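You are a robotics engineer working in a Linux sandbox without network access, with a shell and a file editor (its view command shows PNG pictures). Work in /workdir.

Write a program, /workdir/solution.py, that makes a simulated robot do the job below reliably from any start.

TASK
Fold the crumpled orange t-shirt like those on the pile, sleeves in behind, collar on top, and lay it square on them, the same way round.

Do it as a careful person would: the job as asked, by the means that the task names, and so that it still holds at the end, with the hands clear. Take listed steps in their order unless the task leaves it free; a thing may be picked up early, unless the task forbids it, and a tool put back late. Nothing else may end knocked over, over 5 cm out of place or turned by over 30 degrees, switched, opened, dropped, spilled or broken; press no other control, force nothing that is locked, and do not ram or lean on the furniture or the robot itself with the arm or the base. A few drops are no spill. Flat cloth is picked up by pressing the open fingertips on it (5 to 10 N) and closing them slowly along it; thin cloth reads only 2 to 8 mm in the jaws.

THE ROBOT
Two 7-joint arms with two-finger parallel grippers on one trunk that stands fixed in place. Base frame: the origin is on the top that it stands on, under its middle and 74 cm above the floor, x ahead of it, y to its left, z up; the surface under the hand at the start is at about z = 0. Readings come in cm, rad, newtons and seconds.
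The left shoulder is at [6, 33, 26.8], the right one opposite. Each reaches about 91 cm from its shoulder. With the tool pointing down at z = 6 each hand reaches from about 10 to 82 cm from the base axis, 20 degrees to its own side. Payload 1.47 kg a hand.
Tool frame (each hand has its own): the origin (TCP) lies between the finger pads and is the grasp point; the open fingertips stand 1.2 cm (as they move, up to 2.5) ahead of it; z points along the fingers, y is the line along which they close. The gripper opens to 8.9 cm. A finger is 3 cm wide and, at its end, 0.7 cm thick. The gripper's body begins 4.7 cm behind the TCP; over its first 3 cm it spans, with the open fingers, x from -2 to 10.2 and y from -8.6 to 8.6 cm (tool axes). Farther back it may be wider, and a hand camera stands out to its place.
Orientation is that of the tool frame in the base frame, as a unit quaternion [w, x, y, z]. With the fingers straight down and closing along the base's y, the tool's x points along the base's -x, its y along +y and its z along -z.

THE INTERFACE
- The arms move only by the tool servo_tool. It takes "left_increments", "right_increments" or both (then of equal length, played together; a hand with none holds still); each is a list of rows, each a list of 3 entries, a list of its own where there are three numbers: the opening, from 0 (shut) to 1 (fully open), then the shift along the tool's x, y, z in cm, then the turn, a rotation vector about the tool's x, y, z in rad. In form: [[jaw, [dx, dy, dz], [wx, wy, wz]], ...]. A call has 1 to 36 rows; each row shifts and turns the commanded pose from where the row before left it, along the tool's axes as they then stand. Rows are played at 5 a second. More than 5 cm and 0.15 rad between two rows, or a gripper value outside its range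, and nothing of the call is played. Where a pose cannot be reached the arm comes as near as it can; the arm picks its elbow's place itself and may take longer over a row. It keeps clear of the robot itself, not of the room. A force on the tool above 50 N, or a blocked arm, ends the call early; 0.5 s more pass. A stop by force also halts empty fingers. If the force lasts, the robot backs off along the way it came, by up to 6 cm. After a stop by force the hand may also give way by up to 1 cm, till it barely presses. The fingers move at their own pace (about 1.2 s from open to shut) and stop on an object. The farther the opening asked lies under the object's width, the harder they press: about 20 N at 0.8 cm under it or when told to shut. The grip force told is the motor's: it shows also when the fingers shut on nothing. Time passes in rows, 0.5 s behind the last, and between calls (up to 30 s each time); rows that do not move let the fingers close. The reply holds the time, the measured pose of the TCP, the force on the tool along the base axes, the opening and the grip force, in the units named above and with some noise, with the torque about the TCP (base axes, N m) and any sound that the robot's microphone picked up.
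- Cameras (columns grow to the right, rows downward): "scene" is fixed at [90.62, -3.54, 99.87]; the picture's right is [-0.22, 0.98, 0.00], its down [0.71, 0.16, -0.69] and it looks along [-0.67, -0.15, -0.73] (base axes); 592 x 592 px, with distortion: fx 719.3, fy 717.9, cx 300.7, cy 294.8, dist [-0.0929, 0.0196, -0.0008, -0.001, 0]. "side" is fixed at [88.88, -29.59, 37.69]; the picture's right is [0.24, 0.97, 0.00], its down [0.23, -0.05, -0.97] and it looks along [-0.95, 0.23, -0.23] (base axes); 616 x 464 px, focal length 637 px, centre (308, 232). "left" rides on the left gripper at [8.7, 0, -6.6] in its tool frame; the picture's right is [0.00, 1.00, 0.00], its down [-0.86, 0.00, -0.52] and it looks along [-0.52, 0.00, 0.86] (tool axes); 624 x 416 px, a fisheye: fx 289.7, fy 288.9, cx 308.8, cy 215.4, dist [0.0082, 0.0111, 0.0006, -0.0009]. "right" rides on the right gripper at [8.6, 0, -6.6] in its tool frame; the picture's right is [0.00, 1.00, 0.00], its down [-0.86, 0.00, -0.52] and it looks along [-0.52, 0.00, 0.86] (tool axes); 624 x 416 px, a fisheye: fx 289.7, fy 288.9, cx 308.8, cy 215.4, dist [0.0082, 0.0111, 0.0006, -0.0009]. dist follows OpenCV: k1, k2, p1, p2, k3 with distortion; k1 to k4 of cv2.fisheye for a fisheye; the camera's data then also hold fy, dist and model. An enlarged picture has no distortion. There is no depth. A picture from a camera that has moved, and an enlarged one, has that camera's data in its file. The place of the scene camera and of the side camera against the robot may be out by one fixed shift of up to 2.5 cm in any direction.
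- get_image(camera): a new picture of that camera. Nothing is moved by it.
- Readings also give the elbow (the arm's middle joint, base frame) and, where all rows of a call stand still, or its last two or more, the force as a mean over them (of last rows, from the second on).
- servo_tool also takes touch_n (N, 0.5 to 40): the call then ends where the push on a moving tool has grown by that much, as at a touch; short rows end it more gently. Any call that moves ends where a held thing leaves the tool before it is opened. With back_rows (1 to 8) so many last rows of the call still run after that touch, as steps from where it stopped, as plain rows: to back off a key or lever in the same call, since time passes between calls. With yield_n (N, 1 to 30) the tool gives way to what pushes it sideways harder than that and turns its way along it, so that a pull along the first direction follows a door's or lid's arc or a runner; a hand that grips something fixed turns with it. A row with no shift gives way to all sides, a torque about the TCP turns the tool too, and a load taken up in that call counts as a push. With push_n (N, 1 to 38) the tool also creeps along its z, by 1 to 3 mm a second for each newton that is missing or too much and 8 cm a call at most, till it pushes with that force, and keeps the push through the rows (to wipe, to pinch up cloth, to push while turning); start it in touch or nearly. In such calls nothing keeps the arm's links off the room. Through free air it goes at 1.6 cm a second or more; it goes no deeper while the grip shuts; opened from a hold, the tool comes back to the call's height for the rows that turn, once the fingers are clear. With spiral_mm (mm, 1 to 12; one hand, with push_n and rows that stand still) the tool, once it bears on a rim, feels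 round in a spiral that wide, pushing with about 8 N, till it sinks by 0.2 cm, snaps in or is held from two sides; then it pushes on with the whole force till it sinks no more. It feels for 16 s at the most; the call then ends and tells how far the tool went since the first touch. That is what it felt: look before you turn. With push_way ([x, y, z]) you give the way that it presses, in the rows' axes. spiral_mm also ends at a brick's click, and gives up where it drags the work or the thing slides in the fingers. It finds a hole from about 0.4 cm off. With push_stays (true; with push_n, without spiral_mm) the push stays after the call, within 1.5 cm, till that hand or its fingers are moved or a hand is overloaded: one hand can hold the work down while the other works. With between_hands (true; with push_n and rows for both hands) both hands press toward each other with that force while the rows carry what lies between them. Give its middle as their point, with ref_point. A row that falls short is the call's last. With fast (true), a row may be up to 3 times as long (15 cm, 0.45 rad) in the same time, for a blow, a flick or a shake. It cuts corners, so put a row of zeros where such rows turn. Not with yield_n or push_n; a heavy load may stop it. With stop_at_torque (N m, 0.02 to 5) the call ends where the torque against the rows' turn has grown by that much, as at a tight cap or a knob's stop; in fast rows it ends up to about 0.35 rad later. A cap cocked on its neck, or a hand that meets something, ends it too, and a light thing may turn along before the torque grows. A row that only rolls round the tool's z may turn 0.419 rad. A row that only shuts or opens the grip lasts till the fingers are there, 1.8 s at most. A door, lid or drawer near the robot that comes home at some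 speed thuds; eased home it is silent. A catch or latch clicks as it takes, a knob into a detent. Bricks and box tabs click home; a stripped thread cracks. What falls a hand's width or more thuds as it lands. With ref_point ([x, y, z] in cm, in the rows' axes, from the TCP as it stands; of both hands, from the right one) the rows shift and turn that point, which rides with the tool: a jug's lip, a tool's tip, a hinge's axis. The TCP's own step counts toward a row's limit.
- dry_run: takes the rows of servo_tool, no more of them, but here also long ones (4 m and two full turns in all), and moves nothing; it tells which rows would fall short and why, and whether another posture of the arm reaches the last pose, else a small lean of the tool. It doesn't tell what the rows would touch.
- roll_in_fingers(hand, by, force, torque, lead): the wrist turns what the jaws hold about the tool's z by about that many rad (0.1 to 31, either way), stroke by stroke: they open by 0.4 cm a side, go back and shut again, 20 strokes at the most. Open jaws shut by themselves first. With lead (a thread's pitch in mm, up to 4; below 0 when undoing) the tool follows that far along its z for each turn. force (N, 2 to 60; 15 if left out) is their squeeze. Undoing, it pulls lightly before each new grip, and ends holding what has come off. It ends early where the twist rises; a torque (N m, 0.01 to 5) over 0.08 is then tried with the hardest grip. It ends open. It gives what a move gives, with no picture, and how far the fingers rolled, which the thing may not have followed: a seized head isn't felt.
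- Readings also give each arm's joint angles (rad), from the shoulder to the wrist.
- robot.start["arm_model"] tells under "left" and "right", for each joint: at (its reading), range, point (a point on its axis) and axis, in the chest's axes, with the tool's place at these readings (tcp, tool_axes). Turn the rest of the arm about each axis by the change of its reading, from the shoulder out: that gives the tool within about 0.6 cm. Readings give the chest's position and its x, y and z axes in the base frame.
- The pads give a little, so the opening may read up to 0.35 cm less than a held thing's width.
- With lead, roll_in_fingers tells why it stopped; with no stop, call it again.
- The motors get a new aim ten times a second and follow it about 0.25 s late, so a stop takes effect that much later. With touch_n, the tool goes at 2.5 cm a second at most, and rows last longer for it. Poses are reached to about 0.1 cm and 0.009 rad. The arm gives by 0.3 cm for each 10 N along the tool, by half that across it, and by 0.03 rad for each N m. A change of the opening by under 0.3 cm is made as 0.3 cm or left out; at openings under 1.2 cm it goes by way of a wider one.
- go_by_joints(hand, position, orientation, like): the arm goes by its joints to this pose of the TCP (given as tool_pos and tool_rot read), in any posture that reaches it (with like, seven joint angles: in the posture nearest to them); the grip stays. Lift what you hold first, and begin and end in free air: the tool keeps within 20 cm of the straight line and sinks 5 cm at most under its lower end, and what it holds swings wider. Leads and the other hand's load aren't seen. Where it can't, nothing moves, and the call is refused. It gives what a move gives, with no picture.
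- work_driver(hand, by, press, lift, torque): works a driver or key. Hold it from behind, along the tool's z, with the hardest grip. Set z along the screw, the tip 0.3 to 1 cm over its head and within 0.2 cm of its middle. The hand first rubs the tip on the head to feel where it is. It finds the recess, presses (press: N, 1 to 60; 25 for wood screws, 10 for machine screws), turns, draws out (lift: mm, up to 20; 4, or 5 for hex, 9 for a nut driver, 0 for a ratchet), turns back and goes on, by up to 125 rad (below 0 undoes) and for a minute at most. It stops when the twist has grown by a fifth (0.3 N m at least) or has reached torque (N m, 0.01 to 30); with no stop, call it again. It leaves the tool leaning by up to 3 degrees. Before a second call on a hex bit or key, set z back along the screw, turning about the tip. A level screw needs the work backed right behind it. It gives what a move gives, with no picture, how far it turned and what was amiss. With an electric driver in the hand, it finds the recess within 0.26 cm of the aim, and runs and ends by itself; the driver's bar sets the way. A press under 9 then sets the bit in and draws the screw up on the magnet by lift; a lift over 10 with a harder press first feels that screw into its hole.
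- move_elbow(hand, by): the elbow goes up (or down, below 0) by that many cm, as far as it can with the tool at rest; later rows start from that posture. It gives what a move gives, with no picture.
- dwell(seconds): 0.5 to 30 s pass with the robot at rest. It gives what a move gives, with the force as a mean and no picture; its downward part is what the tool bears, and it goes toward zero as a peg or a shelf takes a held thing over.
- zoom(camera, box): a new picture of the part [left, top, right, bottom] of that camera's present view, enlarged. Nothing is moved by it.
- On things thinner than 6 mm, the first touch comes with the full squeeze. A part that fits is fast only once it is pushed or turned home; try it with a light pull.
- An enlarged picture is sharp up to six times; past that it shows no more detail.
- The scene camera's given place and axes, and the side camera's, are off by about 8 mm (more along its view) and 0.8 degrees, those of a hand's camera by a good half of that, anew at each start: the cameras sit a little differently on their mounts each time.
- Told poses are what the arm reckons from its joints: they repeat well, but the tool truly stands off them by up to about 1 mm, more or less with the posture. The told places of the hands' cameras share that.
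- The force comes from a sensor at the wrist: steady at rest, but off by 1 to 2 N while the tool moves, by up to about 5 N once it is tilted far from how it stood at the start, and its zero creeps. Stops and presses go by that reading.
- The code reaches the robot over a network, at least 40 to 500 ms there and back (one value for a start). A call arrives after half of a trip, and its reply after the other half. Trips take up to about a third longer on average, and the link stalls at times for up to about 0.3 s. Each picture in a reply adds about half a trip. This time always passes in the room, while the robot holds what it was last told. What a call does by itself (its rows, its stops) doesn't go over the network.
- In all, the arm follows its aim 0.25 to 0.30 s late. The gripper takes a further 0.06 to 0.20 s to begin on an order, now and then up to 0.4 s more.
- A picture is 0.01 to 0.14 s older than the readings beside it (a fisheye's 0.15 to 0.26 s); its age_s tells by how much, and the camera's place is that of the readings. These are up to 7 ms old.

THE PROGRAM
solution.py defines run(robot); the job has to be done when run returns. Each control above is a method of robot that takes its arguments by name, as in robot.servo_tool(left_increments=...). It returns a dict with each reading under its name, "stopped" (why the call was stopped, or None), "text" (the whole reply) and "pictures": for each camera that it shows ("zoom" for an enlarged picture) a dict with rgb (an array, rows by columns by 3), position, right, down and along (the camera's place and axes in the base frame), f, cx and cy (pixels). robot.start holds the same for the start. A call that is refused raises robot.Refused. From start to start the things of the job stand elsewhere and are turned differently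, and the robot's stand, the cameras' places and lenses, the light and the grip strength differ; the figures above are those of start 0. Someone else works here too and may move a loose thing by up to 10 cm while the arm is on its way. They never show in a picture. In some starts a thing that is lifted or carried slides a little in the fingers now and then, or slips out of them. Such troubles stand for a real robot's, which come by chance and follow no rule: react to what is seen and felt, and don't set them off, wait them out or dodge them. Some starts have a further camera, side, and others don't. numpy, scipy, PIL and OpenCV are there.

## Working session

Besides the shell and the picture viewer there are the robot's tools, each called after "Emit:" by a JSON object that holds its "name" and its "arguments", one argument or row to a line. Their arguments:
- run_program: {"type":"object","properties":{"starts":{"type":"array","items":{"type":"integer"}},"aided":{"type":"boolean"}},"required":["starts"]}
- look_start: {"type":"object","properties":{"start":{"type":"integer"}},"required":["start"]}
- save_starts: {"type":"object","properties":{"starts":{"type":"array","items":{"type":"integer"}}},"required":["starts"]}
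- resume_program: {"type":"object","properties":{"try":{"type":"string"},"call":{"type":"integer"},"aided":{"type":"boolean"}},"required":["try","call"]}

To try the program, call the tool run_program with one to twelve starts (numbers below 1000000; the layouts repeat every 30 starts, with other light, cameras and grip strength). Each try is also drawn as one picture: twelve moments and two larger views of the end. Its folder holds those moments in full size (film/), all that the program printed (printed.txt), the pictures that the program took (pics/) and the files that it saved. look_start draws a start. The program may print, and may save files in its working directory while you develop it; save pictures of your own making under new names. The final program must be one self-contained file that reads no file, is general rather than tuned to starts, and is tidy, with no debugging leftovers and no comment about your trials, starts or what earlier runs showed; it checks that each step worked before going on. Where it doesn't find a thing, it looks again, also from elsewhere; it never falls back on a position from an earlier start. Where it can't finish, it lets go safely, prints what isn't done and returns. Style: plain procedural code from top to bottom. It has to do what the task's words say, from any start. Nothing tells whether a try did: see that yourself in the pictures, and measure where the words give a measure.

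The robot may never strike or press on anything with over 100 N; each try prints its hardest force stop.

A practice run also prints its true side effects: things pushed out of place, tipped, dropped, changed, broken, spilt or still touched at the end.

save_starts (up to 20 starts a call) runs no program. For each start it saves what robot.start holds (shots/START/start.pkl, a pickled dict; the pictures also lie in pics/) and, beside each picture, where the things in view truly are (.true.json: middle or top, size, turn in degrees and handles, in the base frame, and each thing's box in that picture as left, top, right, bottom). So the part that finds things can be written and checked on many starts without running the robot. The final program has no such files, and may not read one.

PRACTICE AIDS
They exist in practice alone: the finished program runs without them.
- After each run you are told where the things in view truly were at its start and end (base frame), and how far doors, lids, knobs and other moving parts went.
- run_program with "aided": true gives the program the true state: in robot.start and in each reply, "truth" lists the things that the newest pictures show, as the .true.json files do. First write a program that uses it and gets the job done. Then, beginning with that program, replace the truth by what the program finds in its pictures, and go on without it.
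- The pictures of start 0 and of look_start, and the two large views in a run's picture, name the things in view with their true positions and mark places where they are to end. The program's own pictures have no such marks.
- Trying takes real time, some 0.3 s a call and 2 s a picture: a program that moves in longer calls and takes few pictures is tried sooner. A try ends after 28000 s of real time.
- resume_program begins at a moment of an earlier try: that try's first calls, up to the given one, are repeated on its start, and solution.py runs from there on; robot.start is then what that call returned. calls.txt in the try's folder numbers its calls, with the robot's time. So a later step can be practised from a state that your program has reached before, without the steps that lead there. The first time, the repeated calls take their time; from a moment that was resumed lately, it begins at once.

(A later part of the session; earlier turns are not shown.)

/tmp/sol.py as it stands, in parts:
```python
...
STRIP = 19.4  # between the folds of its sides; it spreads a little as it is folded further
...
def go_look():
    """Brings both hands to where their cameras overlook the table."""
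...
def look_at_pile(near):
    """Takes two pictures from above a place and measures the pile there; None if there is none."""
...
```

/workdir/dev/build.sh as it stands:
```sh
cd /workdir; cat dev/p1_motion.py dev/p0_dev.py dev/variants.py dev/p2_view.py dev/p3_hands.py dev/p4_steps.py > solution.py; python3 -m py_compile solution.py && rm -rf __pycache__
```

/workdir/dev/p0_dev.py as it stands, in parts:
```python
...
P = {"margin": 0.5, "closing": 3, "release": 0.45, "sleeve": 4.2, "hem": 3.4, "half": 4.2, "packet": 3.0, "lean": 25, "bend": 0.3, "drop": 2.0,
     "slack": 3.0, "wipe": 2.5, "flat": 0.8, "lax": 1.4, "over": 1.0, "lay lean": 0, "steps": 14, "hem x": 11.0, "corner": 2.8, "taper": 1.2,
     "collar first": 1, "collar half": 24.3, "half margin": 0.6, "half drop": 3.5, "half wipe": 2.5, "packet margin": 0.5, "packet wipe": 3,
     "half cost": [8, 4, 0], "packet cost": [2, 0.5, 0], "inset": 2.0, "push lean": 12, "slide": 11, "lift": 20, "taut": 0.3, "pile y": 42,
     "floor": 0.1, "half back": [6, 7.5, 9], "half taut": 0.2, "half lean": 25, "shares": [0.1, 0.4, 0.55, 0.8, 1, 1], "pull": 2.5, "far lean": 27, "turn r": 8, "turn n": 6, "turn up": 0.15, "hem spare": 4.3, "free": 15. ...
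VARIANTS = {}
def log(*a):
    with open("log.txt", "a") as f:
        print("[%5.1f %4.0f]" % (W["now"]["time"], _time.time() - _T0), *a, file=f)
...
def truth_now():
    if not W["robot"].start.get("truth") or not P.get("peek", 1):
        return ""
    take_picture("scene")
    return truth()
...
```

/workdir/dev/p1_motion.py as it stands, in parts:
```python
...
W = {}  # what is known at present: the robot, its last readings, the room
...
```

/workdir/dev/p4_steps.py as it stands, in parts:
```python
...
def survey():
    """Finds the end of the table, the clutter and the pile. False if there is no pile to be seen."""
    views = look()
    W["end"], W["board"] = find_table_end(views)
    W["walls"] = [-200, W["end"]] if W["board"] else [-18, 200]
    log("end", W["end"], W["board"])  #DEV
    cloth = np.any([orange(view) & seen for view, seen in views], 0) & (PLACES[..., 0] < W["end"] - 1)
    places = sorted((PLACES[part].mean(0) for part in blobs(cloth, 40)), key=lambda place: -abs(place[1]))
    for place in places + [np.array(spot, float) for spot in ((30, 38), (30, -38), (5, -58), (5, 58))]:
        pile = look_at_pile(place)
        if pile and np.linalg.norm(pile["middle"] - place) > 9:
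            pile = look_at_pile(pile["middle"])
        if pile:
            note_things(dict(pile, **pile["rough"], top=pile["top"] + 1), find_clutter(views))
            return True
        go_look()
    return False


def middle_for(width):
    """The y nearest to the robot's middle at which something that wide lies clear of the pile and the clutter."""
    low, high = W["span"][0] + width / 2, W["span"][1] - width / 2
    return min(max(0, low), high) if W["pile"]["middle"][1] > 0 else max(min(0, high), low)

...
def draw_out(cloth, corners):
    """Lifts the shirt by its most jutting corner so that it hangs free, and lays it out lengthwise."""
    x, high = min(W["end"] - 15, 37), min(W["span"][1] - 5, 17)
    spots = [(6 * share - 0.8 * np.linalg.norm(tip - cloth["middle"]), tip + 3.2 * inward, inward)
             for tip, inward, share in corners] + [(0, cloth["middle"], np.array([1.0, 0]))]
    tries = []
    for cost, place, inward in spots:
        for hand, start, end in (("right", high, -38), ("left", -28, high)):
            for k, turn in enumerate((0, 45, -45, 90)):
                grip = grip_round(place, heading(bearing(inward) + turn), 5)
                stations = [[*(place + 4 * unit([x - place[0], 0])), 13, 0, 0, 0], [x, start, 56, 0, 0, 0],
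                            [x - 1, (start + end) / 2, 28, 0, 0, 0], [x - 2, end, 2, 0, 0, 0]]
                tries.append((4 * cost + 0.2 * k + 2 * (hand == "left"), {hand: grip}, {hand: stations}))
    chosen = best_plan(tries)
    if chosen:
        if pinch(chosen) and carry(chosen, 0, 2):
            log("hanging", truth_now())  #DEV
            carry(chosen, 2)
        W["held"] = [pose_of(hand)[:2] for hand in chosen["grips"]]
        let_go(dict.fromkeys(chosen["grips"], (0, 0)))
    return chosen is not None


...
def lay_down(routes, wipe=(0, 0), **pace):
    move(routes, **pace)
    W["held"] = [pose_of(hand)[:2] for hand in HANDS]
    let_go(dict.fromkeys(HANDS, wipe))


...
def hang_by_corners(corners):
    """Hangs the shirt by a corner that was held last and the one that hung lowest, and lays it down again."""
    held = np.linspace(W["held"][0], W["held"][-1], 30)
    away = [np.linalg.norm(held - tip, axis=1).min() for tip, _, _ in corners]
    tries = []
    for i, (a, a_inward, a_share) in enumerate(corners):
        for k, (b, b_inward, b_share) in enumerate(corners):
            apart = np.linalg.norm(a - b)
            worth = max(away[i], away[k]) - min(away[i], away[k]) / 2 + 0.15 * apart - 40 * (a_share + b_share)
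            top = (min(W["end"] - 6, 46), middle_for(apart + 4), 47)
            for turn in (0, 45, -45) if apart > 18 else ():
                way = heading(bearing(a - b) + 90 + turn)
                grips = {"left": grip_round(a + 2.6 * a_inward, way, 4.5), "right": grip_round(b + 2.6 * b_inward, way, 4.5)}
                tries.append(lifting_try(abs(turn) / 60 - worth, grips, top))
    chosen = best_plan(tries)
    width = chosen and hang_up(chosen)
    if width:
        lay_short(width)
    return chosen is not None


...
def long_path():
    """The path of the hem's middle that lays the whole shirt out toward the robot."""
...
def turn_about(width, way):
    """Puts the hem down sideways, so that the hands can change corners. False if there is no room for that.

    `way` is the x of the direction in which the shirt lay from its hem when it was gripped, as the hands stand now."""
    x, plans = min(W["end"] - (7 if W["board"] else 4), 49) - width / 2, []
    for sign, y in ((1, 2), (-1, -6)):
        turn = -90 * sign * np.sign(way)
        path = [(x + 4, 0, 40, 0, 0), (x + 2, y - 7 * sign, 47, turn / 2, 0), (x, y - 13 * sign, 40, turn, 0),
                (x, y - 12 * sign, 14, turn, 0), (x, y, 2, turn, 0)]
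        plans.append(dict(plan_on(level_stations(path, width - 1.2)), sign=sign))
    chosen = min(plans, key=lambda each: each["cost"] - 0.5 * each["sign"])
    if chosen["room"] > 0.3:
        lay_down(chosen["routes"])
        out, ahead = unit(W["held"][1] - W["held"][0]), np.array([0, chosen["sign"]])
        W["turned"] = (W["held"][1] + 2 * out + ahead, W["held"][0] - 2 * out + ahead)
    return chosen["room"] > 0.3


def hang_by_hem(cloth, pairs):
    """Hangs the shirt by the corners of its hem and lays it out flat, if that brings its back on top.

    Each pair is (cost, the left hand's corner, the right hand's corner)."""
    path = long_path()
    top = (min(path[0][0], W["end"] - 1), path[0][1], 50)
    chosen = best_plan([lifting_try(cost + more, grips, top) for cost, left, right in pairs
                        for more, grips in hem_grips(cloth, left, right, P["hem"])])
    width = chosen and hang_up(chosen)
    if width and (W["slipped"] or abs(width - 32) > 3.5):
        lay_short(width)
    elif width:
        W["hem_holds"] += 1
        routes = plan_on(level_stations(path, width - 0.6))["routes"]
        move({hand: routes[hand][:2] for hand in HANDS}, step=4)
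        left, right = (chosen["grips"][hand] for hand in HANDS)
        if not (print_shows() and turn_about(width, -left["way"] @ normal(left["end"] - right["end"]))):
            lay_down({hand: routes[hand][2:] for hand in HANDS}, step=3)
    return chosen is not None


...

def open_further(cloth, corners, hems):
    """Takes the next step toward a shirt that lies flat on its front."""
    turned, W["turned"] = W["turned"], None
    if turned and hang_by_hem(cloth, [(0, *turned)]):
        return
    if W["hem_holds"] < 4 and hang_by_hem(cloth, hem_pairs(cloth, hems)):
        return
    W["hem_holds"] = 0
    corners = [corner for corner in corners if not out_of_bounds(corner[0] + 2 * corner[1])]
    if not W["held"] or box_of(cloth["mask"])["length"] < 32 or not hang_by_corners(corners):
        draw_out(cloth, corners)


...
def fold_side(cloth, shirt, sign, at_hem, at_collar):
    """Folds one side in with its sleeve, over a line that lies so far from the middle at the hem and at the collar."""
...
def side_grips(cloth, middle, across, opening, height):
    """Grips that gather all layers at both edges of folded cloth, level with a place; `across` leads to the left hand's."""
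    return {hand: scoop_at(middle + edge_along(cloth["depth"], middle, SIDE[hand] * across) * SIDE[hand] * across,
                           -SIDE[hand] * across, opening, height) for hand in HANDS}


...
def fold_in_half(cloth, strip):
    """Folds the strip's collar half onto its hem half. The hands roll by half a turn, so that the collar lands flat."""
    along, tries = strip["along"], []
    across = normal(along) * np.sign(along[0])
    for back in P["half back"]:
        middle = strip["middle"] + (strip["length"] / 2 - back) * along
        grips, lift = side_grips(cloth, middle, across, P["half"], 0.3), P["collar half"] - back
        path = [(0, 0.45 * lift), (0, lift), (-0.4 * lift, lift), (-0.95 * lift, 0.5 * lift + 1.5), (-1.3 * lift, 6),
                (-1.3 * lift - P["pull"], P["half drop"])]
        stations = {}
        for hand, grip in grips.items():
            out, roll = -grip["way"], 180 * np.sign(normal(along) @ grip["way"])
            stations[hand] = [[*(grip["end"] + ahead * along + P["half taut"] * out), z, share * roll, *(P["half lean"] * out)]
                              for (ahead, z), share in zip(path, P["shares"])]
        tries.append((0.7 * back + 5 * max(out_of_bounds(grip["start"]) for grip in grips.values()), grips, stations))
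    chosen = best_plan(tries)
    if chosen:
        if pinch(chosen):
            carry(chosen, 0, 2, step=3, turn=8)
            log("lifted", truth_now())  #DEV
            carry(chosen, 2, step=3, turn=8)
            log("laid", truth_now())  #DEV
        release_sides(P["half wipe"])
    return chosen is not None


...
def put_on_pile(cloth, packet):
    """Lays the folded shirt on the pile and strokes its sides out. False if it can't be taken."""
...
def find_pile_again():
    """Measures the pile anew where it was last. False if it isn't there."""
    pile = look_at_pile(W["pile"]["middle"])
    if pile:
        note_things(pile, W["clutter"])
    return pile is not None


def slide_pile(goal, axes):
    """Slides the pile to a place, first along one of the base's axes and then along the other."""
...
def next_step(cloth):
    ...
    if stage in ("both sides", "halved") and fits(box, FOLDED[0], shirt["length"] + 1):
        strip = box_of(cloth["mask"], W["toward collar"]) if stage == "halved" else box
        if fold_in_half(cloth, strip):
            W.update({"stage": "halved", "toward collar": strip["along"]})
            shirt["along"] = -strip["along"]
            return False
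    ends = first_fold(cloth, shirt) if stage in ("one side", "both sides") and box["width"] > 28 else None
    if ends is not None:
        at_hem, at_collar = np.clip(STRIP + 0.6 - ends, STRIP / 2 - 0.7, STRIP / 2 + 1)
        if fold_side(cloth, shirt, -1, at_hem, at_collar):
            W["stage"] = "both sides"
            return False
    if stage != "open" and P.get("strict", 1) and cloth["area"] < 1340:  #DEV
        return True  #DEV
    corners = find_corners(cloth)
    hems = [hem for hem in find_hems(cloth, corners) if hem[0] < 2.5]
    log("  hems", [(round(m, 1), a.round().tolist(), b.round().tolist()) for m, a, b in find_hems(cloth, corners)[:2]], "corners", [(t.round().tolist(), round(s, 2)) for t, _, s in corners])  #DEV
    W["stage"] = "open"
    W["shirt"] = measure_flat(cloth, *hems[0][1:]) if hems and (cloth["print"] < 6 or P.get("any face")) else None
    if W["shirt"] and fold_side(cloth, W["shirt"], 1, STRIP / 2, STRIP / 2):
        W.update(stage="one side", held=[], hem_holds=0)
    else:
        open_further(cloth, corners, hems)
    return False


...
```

```bash
cd /workdir; python3 - <<'E'
def sub(f,a,b,n=1):
    s=open(f).read(); assert a in s,(f,a); open(f,'w').write(s.replace(a,b,n))
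p='dev/p4_steps.py'; d='dev/p0_dev.py'
sub(p,'''        grips, lift = side_grips(cloth, middle, across, P["half"], 0.3), P["collar half"] - back
''','''        grips = side_grips(cloth, middle, across, P["half"], 0.3)
        lift = P["collar half"] + 0.3 * (strip["length"] - 43.7) - back
''')
sub(p,'''z, share * roll, *(P["half lean"] * out)]
                              for (ahead, z), share in zip(path, P["shares"])]''','''z, share * roll,
                               *(P["half lean"] * out + P["half hang"] * (ahead < -0.5 * lift) * along)]
                              for (ahead, z), share in zip(path, P["shares"])]''')
sub(d,'"shares": [0.1, 0.4, 0.55, 0.8, 1, 1]','"shares": [0.2, 0.5, 0.6, 0.85, 1, 1], "half hang": 20, "open steps": 9')
sub(d,'"collar half": 24.3','"collar half": 25.2')
sub(d,'"hem spare": 4.3','"hem spare": 3.9')
sub(d,'"steps": 14','"steps": 17')
sub(p,'np.clip(STRIP + 0.6 - ends, STRIP / 2 - 0.7, STRIP / 2 + 1)','np.clip(STRIP + np.array([0.8, 0.1]) - ends, STRIP / 2 - 1.2, STRIP / 2 + 1)')
sub(p,'fold_side(cloth, W["shirt"], 1, STRIP / 2, STRIP / 2)','fold_side(cloth, W["shirt"], 1, STRIP / 2 + 0.2, STRIP / 2 - 0.5)')
sub(p,'''    else:
        open_further(cloth, corners, hems)
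''','''    else:
        W["opened"] = W.get("opened", 0) + 1  #DEV
        if W["opened"] > P["open steps"]: return True  #DEV
        open_further(cloth, corners, hems)
''')
sub(p,'''    go_look()
    put_on_pile(cloth, packet)
    go_look()
    look_at_pile(W["pile"]["middle"])
    if near is not None:
        slide_pile(home, (1, 0))
''','''    go_look()
    put_on_pile(cloth, packet)
    go_look()
    find_pile_again()
    log("placed", truth_now())  #DEV
    if near is not None:
        slide_pile(home, (1, 0))
''')
# say which opening step is taken
sub(p,'''    x, high = min(W["end"] - 15, 37)''','''    log("OP draw_out")  #DEV
    x, high = min(W["end"] - 15, 37)''')
sub(p,'''    held = np.linspace(W["held"][0]''','''    log("OP corners")  #DEV
    held = np.linspace(W["held"][0]''')
sub(p,'''    path = long_path()
    top =''','''    log("OP hem", len(pairs))  #DEV
    path = long_path()
    top =''')
sub(p,'''    if chosen["room"] > 0.3:
        lay_down(chosen["routes"])
''','''    if chosen["room"] > 0.3:
        log("OP turn about")  #DEV
        lay_down(chosen["routes"])
''')
E
cat > dev/variants.py <<'E'
P.update({"force": 1, "end look": 0})
VARIANTS.update({1: {"half hang": 0}, 14: {"half hang": 0}, 3: {"shares": [0.1, 0.4, 0.55, 0.8, 1, 1]}, 15: {"shares": [0.1, 0.4, 0.55, 0.8, 1, 1]}})
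E
sh dev/build.sh;  f(){ grep -v "hems\|flat?\|first fold" | awk '{ if ($0 ~ /plan/) { if ($0 ~ /@/) print } else print }' | cut -c1-150; }; python3 dev/synth.py f 2>&1 | f; cat dev/off.py | head -50
```

```text
A32 (np.float64(-45.0), np.float64(20.5))
   fold0 False one side cpu 0.8 sim 16.1 miss 0.0 q6 0.31 q3 1.3
   fold1 False both sides cpu 0.8 sim 17.1 miss 0.0 q6 0.31 q3 2.5
   fold2 False halved cpu 1.0 sim 21.4 miss 0.0 q6 0.32 q3 2.2
A42 (np.float64(-45.0), np.float64(30.5))
   fold0 False one side cpu 0.8 sim 15.9 miss 0.0 q6 0.32 q3 2.4
   fold1 False both sides cpu 0.9 sim 15.7 miss 0.0 q6 0.32 q3 1.4
   fold2 False halved cpu 0.8 sim 20.8 miss 0.0 q6 0.26 q3 2.2
B53 (np.float64(-45.0), np.float64(22.45))
   fold0 False one side cpu 0.8 sim 17.1 miss 0.0 q6 0.32 q3 0.9
   fold1 False both sides cpu 0.8 sim 15.5 miss 0.0 q6 0.31 q3 1.2
        plan ['left', 'right'] room -0.8 cost 12.3 it1 bend 2.8 Ljoints 1.1@3 Lwalls -0.8@3 Rjoints 1.1@3 Rself 1.0@9 Rwalls -0.6@2 tilts [16, 10]
        plan ['left', 'right'] room 1.6 cost 9.8 it6 bend 15.4 Ljoints 1.6@4 Rjoints 1.8@4 tilts [25, 20]
        plan ['left', 'right'] room 1.4 cost 10.6 it6 bend 10.5 Rjoints 1.4@3 Rwalls 1.9@2 tilts [19, 8]
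        plan carry -0.1 it1 bend 1.7 Ljoints -0.1@0
   fold2 False halved cpu 8.4 sim 21.8 miss 0.0 q6 -0.03 q3 2.1
B58 (np.float64(-40.5), np.float64(26.2))
   fold0 False one side cpu 1.1 sim 15.9 miss 0.0 q6 0.33 q3 2.4
   fold1 False both sides cpu 0.9 sim 17.1 miss 0.0 q6 0.31 q3 0.9
        plan ['left', 'right'] room 1.9 cost 6.7 it1 bend 1.4 Ljoints 1.9@3 Lwalls 2.0@4 Rjoints 1.9@3 Rwalls 2.0@4 tilts [8, 7]
   fold2 False halved cpu 1.1 sim 20.8 miss 0.0 q6 0.08 q3 2.2
B63 (np.float64(-45.0), np.float64(21.2))
   fold0 False one side cpu 0.8 sim 17.1 miss 0.0 q6 0.31 q3 1.1
   fold1 False both sides cpu 0.7 sim 16.9 miss 0.0 q6 0.32 q3 0.7
   fold2 False halved cpu 0.9 sim 21.2 miss 0.0 q6 0.37 q3 2.2
B63b (np.float64(-40.5), np.float64(27.400000000000002))
   fold0 False one side cpu 0.8 sim 15.7 miss 0.0 q6 0.34 q3 0.5
   fold1 False both sides cpu 0.7 sim 15.7 miss 0.0 q6 0.31 q3 1.2
   fold2 False halved cpu 1.0 sim 21.2 miss 0.0 q6 0.34 q3 2.2
"""Offline look at the LOOK pictures of earlier tries."""
import sys,glob,json,cv2,numpy as np,time,os
sys.path.insert(0,'/workdir/dev')
from cam import load
def lib(*parts):
    G={}
    for p in parts or ('p1_motion','p2_view'): exec(compile(open(f'/workdir/dev/{p}.py').read(),p,'exec'),G)
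    return G
def pairs(d):
    out=[]
    for f in sorted(glob.glob(d+'/pics/*_left.png'))[1:]:
        n=int(os.path.basename(f).split('_')[0]); g=([x for x in (f'{d}/pics/{n+k:03d}_right.png' for k in (1,2)) if os.path.exists(x)]+[''])[0]
        if g:
            a,b=load(f),load(g)
            if abs(a['position'][1]+b['position'][1])<3 and abs(a['position'][2]-b['position'][2])<2 and a['position'][2]>40: out.append((n,a,b))
    return out
def pile(G,sid):
    t=json.load(open('/workdir/dev/piles.json'))[str(sid%30)] or [9,-55,-89]
    return {'middle':np.array(t[:2]),'along':np.array([-1.,0])*np.sign(t[1]),'width':21.5,'length':24.4,'top':4.1}
def draw(G,views,cloth,sides,corners=(),text=''):
    im=np.clip(np.minimum(views[0][0],9)*0.5+views[1][0]*0.5,0,1.3)*190
    im=np.ascontiguousarray(im.astype(np.uint8)[:,:,::-1])
    px=lambda p:tuple(int(round(v)) for v in ((np.asarray(p)-G['MAP_FROM'])/G['CELL'])[::-1])
    if cloth:
        for p in cloth['outline'][::2]: im[px(p)[1],px(p)[0]]=(0,255,255)
    for s,c in zip(sides[:1],((255,0,0),(0,160,0))):
        for p in s['places']: cv2.circle(im,px(p),1,c,-1)
    for t,i,_ in corners: cv2.line(im,px(t),px(t+3*i),(0,255,0),1)
    im=im[100:350,165:455].copy()
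    for i,l in enumerate(text.split('\n')): cv2.putText(im,l,(3,12+13*i),0,0.42,(200,0,0),1)
    return im
def sheet(ims,cols=6):
    while len(ims)%cols: ims.append(ims[0]*0)
    cv2.imwrite('/workdir/dev/a.png',np.vstack([np.hstack(ims[i:i+cols]) for i in range(0,len(ims),cols)]))
if __name__=='__main__':
    G=lib(); W=G['W']; ims=[]
    for d in sorted(glob.glob(f'/workdir/runs/{sys.argv[1]}*'),key=lambda d:int(d.split('start')[-1].split('_')[0])):
        sid=int(d.split('start')[-1].split('_')[0]); W['pile']=pile(G,sid)
        for i,(n,a,b) in enumerate(pairs(d)):
            t0=time.time(); views=[G['top_view'](p,0.5) for p in (a,b)]
            if i==0:
                W['end'],W['board']=G['find_table_end'](views); print(sid,W['end'],W['board']); continue
            c=G['find_cloth'](views); s=G['match_sides'](c); k=G['find_corners'](c)
            ims.append(draw(G,views,c,s,k,'%d/%d a%d p%d c%.2f\n%s'%(sid,n,c['area'],c['print'],s[0]['cost'],s[0]['misses'].round(1))))
    print(time.time()-t0); sheet(ims)
```

Emit:
{"name": "run_program", "arguments": {
  "starts": [0,31,2,33,13,44,15,5,34,11,36,19],
  "aided": true
}}

```text
start 0: the program ran to its end; ended at 324 s after 137 calls; force stops 0; side effects: none; picture: runs/029_start0/film.png
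truly, at the start (base frame, cm): orange t-shirt middle [22.5, -9.4, 2.6], its own corners (two of the hem, then the upper outer ends) [[28.0, -7.0, 0.6], [25.4, -11.7, 0.2], [21.5, -6.1, 0.1], [22.9, -24.0, 0.7]], the middle of its top edge [18.6, -13.3, 0.2], 21% lying open; folded orange t-shirt middle [30.7, 32.1, 3.1], turned 91.0 degrees; folded orange t-shirt middle [31.0, 31.7, 1.0], turned 89.0 degrees
truly, at the end (base frame, cm): orange t-shirt middle [30.8, -2.5, 0.5], its own corners (two of the hem, then the upper outer ends) [[8.2, -17.7, 0.6], [10.9, 15.2, 0.6], [46.3, 15.4, 0.1], [44.5, -19.7, 1.2]], the middle of its top edge [52.2, -5.2, -0.3], 87% lying open

start 31: the program ran to its end; ended at 289 s after 141 calls; force stops 0; side effects: none; picture: runs/029_start31/film.png
truly, at the start (base frame, cm): orange t-shirt middle [22.2, -9.4, 2.6], its own corners (two of the hem, then the upper outer ends) [[27.3, -6.3, 0.6], [25.4, -11.3, 0.2], [20.8, -6.2, 0.1], [24.5, -23.8, 0.7]], the middle of its top edge [18.8, -13.8, 0.2], 20% lying open; folded orange t-shirt middle [30.7, 32.1, 3.1], turned 91.0 degrees
truly, at the end (base frame, cm): orange t-shirt middle [32.4, 34.6, 6.1], its own corners (two of the hem, then the upper outer ends) [[30.0, 29.3, 6.1], [25.0, 40.7, 5.0], [36.3, 42.3, 6.4], [30.6, 21.5, 2.6]], the middle of its top edge [22.2, 38.1, 4.3], 28% lying open; folded orange t-shirt middle [30.7, 32.1, 3.1], turned 91.0 degrees; folded orange t-shirt middle [31.0, 31.7, 1.0], turned 89.0 degrees

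start 2: the program ran to its end; ended at 406 s after 193 calls; force stops 0; side effects: none; picture: runs/029_start2/film.png
truly, at the start (base frame, cm): orange t-shirt middle [29.8, -11.2, 2.6], its own corners (two of the hem, then the upper outer ends) [[35.6, -10.0, 0.6], [32.2, -14.1, 0.2], [29.5, -7.8, 0.1], [27.2, -25.6, 0.7]], the middle of its top edge [25.1, -14.3, 0.2], 20% lying open; folded orange t-shirt middle [30.7, 32.1, 3.1], turned 91.0 degrees; folded orange t-shirt middle [31.0, 31.7, 1.0], turned 89.0 degrees
truly, at the end (base frame, cm): orange t-shirt middle [32.5, 30.5, 5.6], its own corners (two of the hem, then the upper outer ends) [[22.7, 24.6, 4.5], [39.2, 21.9, 2.7], [28.7, 41.2, 4.2], [28.5, 20.2, 1.4]], the middle of its top edge [18.3, 32.2, 4.0], 33% lying open; folded orange t-shirt middle [30.7, 32.1, 3.1], turned 91.0 degrees; folded orange t-shirt middle [31.0, 31.7, 1.0], turned 89.0 degrees

start 33: the program ran to its end; ended at 338 s after 147 calls; force stops 0; side effects: none; picture: runs/029_start33/film.png
truly, at the start (base frame, cm): orange t-shirt middle [26.0, -6.7, 2.6], its own corners (two of the hem, then the upper outer ends) [[31.2, -3.6, 0.6], [29.2, -8.6, 0.2], [24.6, -3.5, 0.1], [28.2, -21.1, 0.7]], the middle of its top edge [22.6, -11.0, 0.2], 20% lying open
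truly, at the end (base frame, cm): orange t-shirt middle [32.1, -4.1, 1.0], its own corners (two of the hem, then the upper outer ends) [[48.7, -24.9, 0.8], [24.7, -31.5, 1.9], [24.2, 1.5, 0.1], [51.5, 9.1, 0.8]], the middle of its top edge [29.3, 16.5, 0.8], 62% lying open

start 13: the program ran to its end; ended at 283 s after 148 calls; force stops 0; side effects: none; picture: runs/029_start13/film.png
truly, at the start (base frame, cm): orange t-shirt middle [19.2, -3.0, 2.6], its own corners (two of the hem, then the upper outer ends) [[24.8, -0.9, 0.6], [21.9, -5.5, 0.2], [18.3, 0.4, 0.1], [18.6, -17.6, 0.7]], the middle of its top edge [15.0, -6.6, 0.2], 20% lying open; folded orange t-shirt middle [30.7, 42.1, 3.1], turned 91.0 degrees; folded orange t-shirt middle [31.0, 41.7, 1.0], turned 89.0 degrees
truly, at the end (base frame, cm): orange t-shirt middle [33.1, -1.8, 0.4], its own corners (two of the hem, then the upper outer ends) [[8.1, 13.8, 0.2], [8.8, -14.6, 1.1], [45.2, -7.6, 1.5], [48.1, 15.4, 0.1]], the middle of its top edge [52.7, -4.4, -3.5], 81% lying open

start 44: the program ran to its end; ended at 407 s after 199 calls; force stops 0; side effects: none; picture: runs/029_start44/film.png
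truly, at the start (base frame, cm): orange t-shirt middle [20.5, 0.4, 2.6], its own corners (two of the hem, then the upper outer ends) [[26.4, 1.4, 0.6], [22.8, -2.6, 0.2], [20.3, 3.9, 0.1], [17.5, -13.9, 0.7]], the middle of its top edge [15.8, -2.5, 0.2], 20% lying open; folded orange t-shirt middle [30.7, 42.1, 3.1], turned 91.0 degrees; folded orange t-shirt middle [31.0, 41.7, 1.0], turned 89.0 degrees
truly, at the end (base frame, cm): orange t-shirt middle [35.3, 40.5, 4.2], its own corners (two of the hem, then the upper outer ends) [[44.9, 31.0, 1.1], [38.5, 37.1, 5.2], [27.9, 53.5, 3.1], [30.4, 31.3, 4.5]], the middle of its top edge [34.1, 40.2, 4.4], 35% lying open; folded orange t-shirt middle [30.7, 42.1, 3.1], turned 91.0 degrees; folded orange t-shirt middle [31.0, 41.7, 1.0], turned 89.0 degrees

start 15: the program ran to its end; ended at 284 s after 151 calls; force stops 0; side effects: none; picture: runs/029_start15/film.png
truly, at the start (base frame, cm): orange t-shirt middle [18.7, 1.5, 2.6], its own corners (two of the hem, then the upper outer ends) [[23.3, 5.4, 0.6], [22.2, 0.1, 0.2], [16.8, 4.4, 0.1], [23.2, -12.4, 0.7]], the middle of its top edge [16.0, -3.3, 0.2], 20% lying open; folded orange t-shirt middle [30.7, 42.1, 3.1], turned 91.0 degrees; folded orange t-shirt middle [31.0, 41.7, 1.0], turned 89.0 degrees
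truly, at the end (base frame, cm): orange t-shirt middle [28.7, 2.9, 0.8], its own corners (two of the hem, then the upper outer ends) [[44.6, -17.4, 0.2], [23.0, -24.7, 1.7], [33.4, 7.8, 0.7], [45.6, 17.9, 0.2]], the middle of its top edge [20.2, 24.5, 1.0], 60% lying open

start 5: the program ran to its end; ended at 298 s after 131 calls; force stops 0; side effects: none; picture: runs/029_start5/film.png
truly, at the start (base frame, cm): orange t-shirt middle [15.2, -11.1, 2.6], its own corners (two of the hem, then the upper outer ends) [[9.2, -11.9, 0.6], [13.0, -8.1, 0.2], [15.3, -14.6, 0.1], [18.7, 3.1, 0.7]], the middle of its top edge [20.0, -8.4, 0.2], 21% lying open
truly, at the end (base frame, cm): orange t-shirt middle [29.4, -2.8, 0.6], its own corners (two of the hem, then the upper outer ends) [[13.5, 15.3, 0.6], [11.3, -17.3, 1.5], [37.7, -26.7, 0.1], [45.7, 14.7, 1.7]], the middle of its top edge [48.8, -4.9, 0.2], 79% lying open

start 34: the program ran to its end; ended at 302 s after 134 calls; force stops 0; side effects: none; picture: runs/029_start34/film.png
truly, at the start (base frame, cm): orange t-shirt middle [13.3, -12.3, 2.6], its own corners (two of the hem, then the upper outer ends) [[7.3, -12.1, 0.6], [11.7, -9.0, 0.2], [12.8, -15.8, 0.1], [19.2, 1.0, 0.7]], the middle of its top edge [18.5, -10.5, 0.2], 20% lying open; folded orange t-shirt middle [9.3, -52.1, 3.1], turned -89.0 degrees; folded orange t-shirt middle [9.0, -51.7, 1.0], turned -91.0 degrees
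truly, at the end (base frame, cm): orange t-shirt middle [34.9, -7.3, 1.6], its own corners (two of the hem, then the upper outer ends) [[49.2, 1.5, 2.2], [18.1, 1.3, 0.6], [15.6, -9.7, 0.1], [53.8, -9.6, 0.1]], the middle of its top edge [37.9, -8.4, 0.2], 38% lying open

start 11: the program ran to its end; ended at 529 s after 235 calls; force stops 0; side effects: rs shirt is still touched; picture: runs/029_start11/film.png
truly, at the start (base frame, cm): orange t-shirt middle [20.0, -7.3, 2.6], its own corners (two of the hem, then the upper outer ends) [[14.5, -9.7, 0.6], [17.1, -5.0, 0.2], [21.0, -10.6, 0.1], [19.7, 7.3, 0.7]], the middle of its top edge [23.9, -3.4, 0.2], 20% lying open; folded orange t-shirt middle [9.3, -52.1, 3.1], turned -89.0 degrees; folded orange t-shirt middle [9.0, -51.7, 1.0], turned -91.0 degrees
truly, at the end (base frame, cm): orange t-shirt middle [8.4, -51.3, 5.6], its own corners (two of the hem, then the upper outer ends) [[12.4, -47.6, 5.5], [11.3, -59.4, 5.1], [7.0, -58.2, 6.3], [10.6, -44.2, 5.5]], the middle of its top edge [21.4, -55.0, 4.3], 29% lying open; folded orange t-shirt middle [9.4, -51.7, 3.1], turned -89.0 degrees; folded orange t-shirt middle [9.6, -51.6, 1.0], turned -90.0 degrees

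start 36: the program ran to its end; ended at 295 s after 139 calls; force stops 0; side effects: none; picture: runs/029_start36/film.png
truly, at the start (base frame, cm): orange t-shirt middle [23.0, -13.1, 2.6], its own corners (two of the hem, then the upper outer ends) [[17.8, -15.9, 0.6], [19.9, -11.0, 0.2], [24.3, -16.3, 0.1], [21.5, 1.5, 0.7]], the middle of its top edge [26.6, -8.8, 0.2], 20% lying open; folded orange t-shirt middle [14.2, -57.1, 3.1], turned -89.0 degrees; folded orange t-shirt middle [13.9, -56.7, 1.0], turned -91.0 degrees
truly, at the end (base frame, cm): orange t-shirt middle [34.5, -3.0, 0.6], its own corners (two of the hem, then the upper outer ends) [[12.2, -16.6, 0.2], [12.5, 12.2, 1.3], [51.6, 11.3, 0.9], [43.0, -17.4, 0.1]], the middle of its top edge [55.2, -5.5, 0.2], 82% lying open

start 19: the program ran to its end; ended at 411 s after 208 calls; force stops 0; side effects: rs shirt is still touched; picture: runs/029_start19/film.png
truly, at the start (base frame, cm): orange t-shirt middle [14.7, -5.6, 2.6], its own corners (two of the hem, then the upper outer ends) [[9.3, -8.1, 0.6], [11.7, -3.3, 0.2], [15.8, -8.9, 0.1], [14.0, 9.0, 0.7]], the middle of its top edge [18.6, -1.6, 0.2], 20% lying open; folded orange t-shirt middle [14.3, -52.1, 3.1], turned -89.0 degrees; folded orange t-shirt middle [14.0, -51.7, 1.0], turned -91.0 degrees
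truly, at the end (base frame, cm): orange t-shirt middle [15.2, -55.6, 3.8], its own corners (two of the hem, then the upper outer ends) [[4.2, -57.3, 0.2], [11.7, -60.6, 2.4], [14.5, -52.3, 4.3], [2.0, -52.4, 0.1]], the middle of its top edge [14.5, -38.2, 2.7], 38% lying open; folded orange t-shirt middle [17.2, -49.0, 3.1], turned -79.0 degrees; folded orange t-shirt middle [17.6, -48.6, 1.0], turned -81.0 degrees
```

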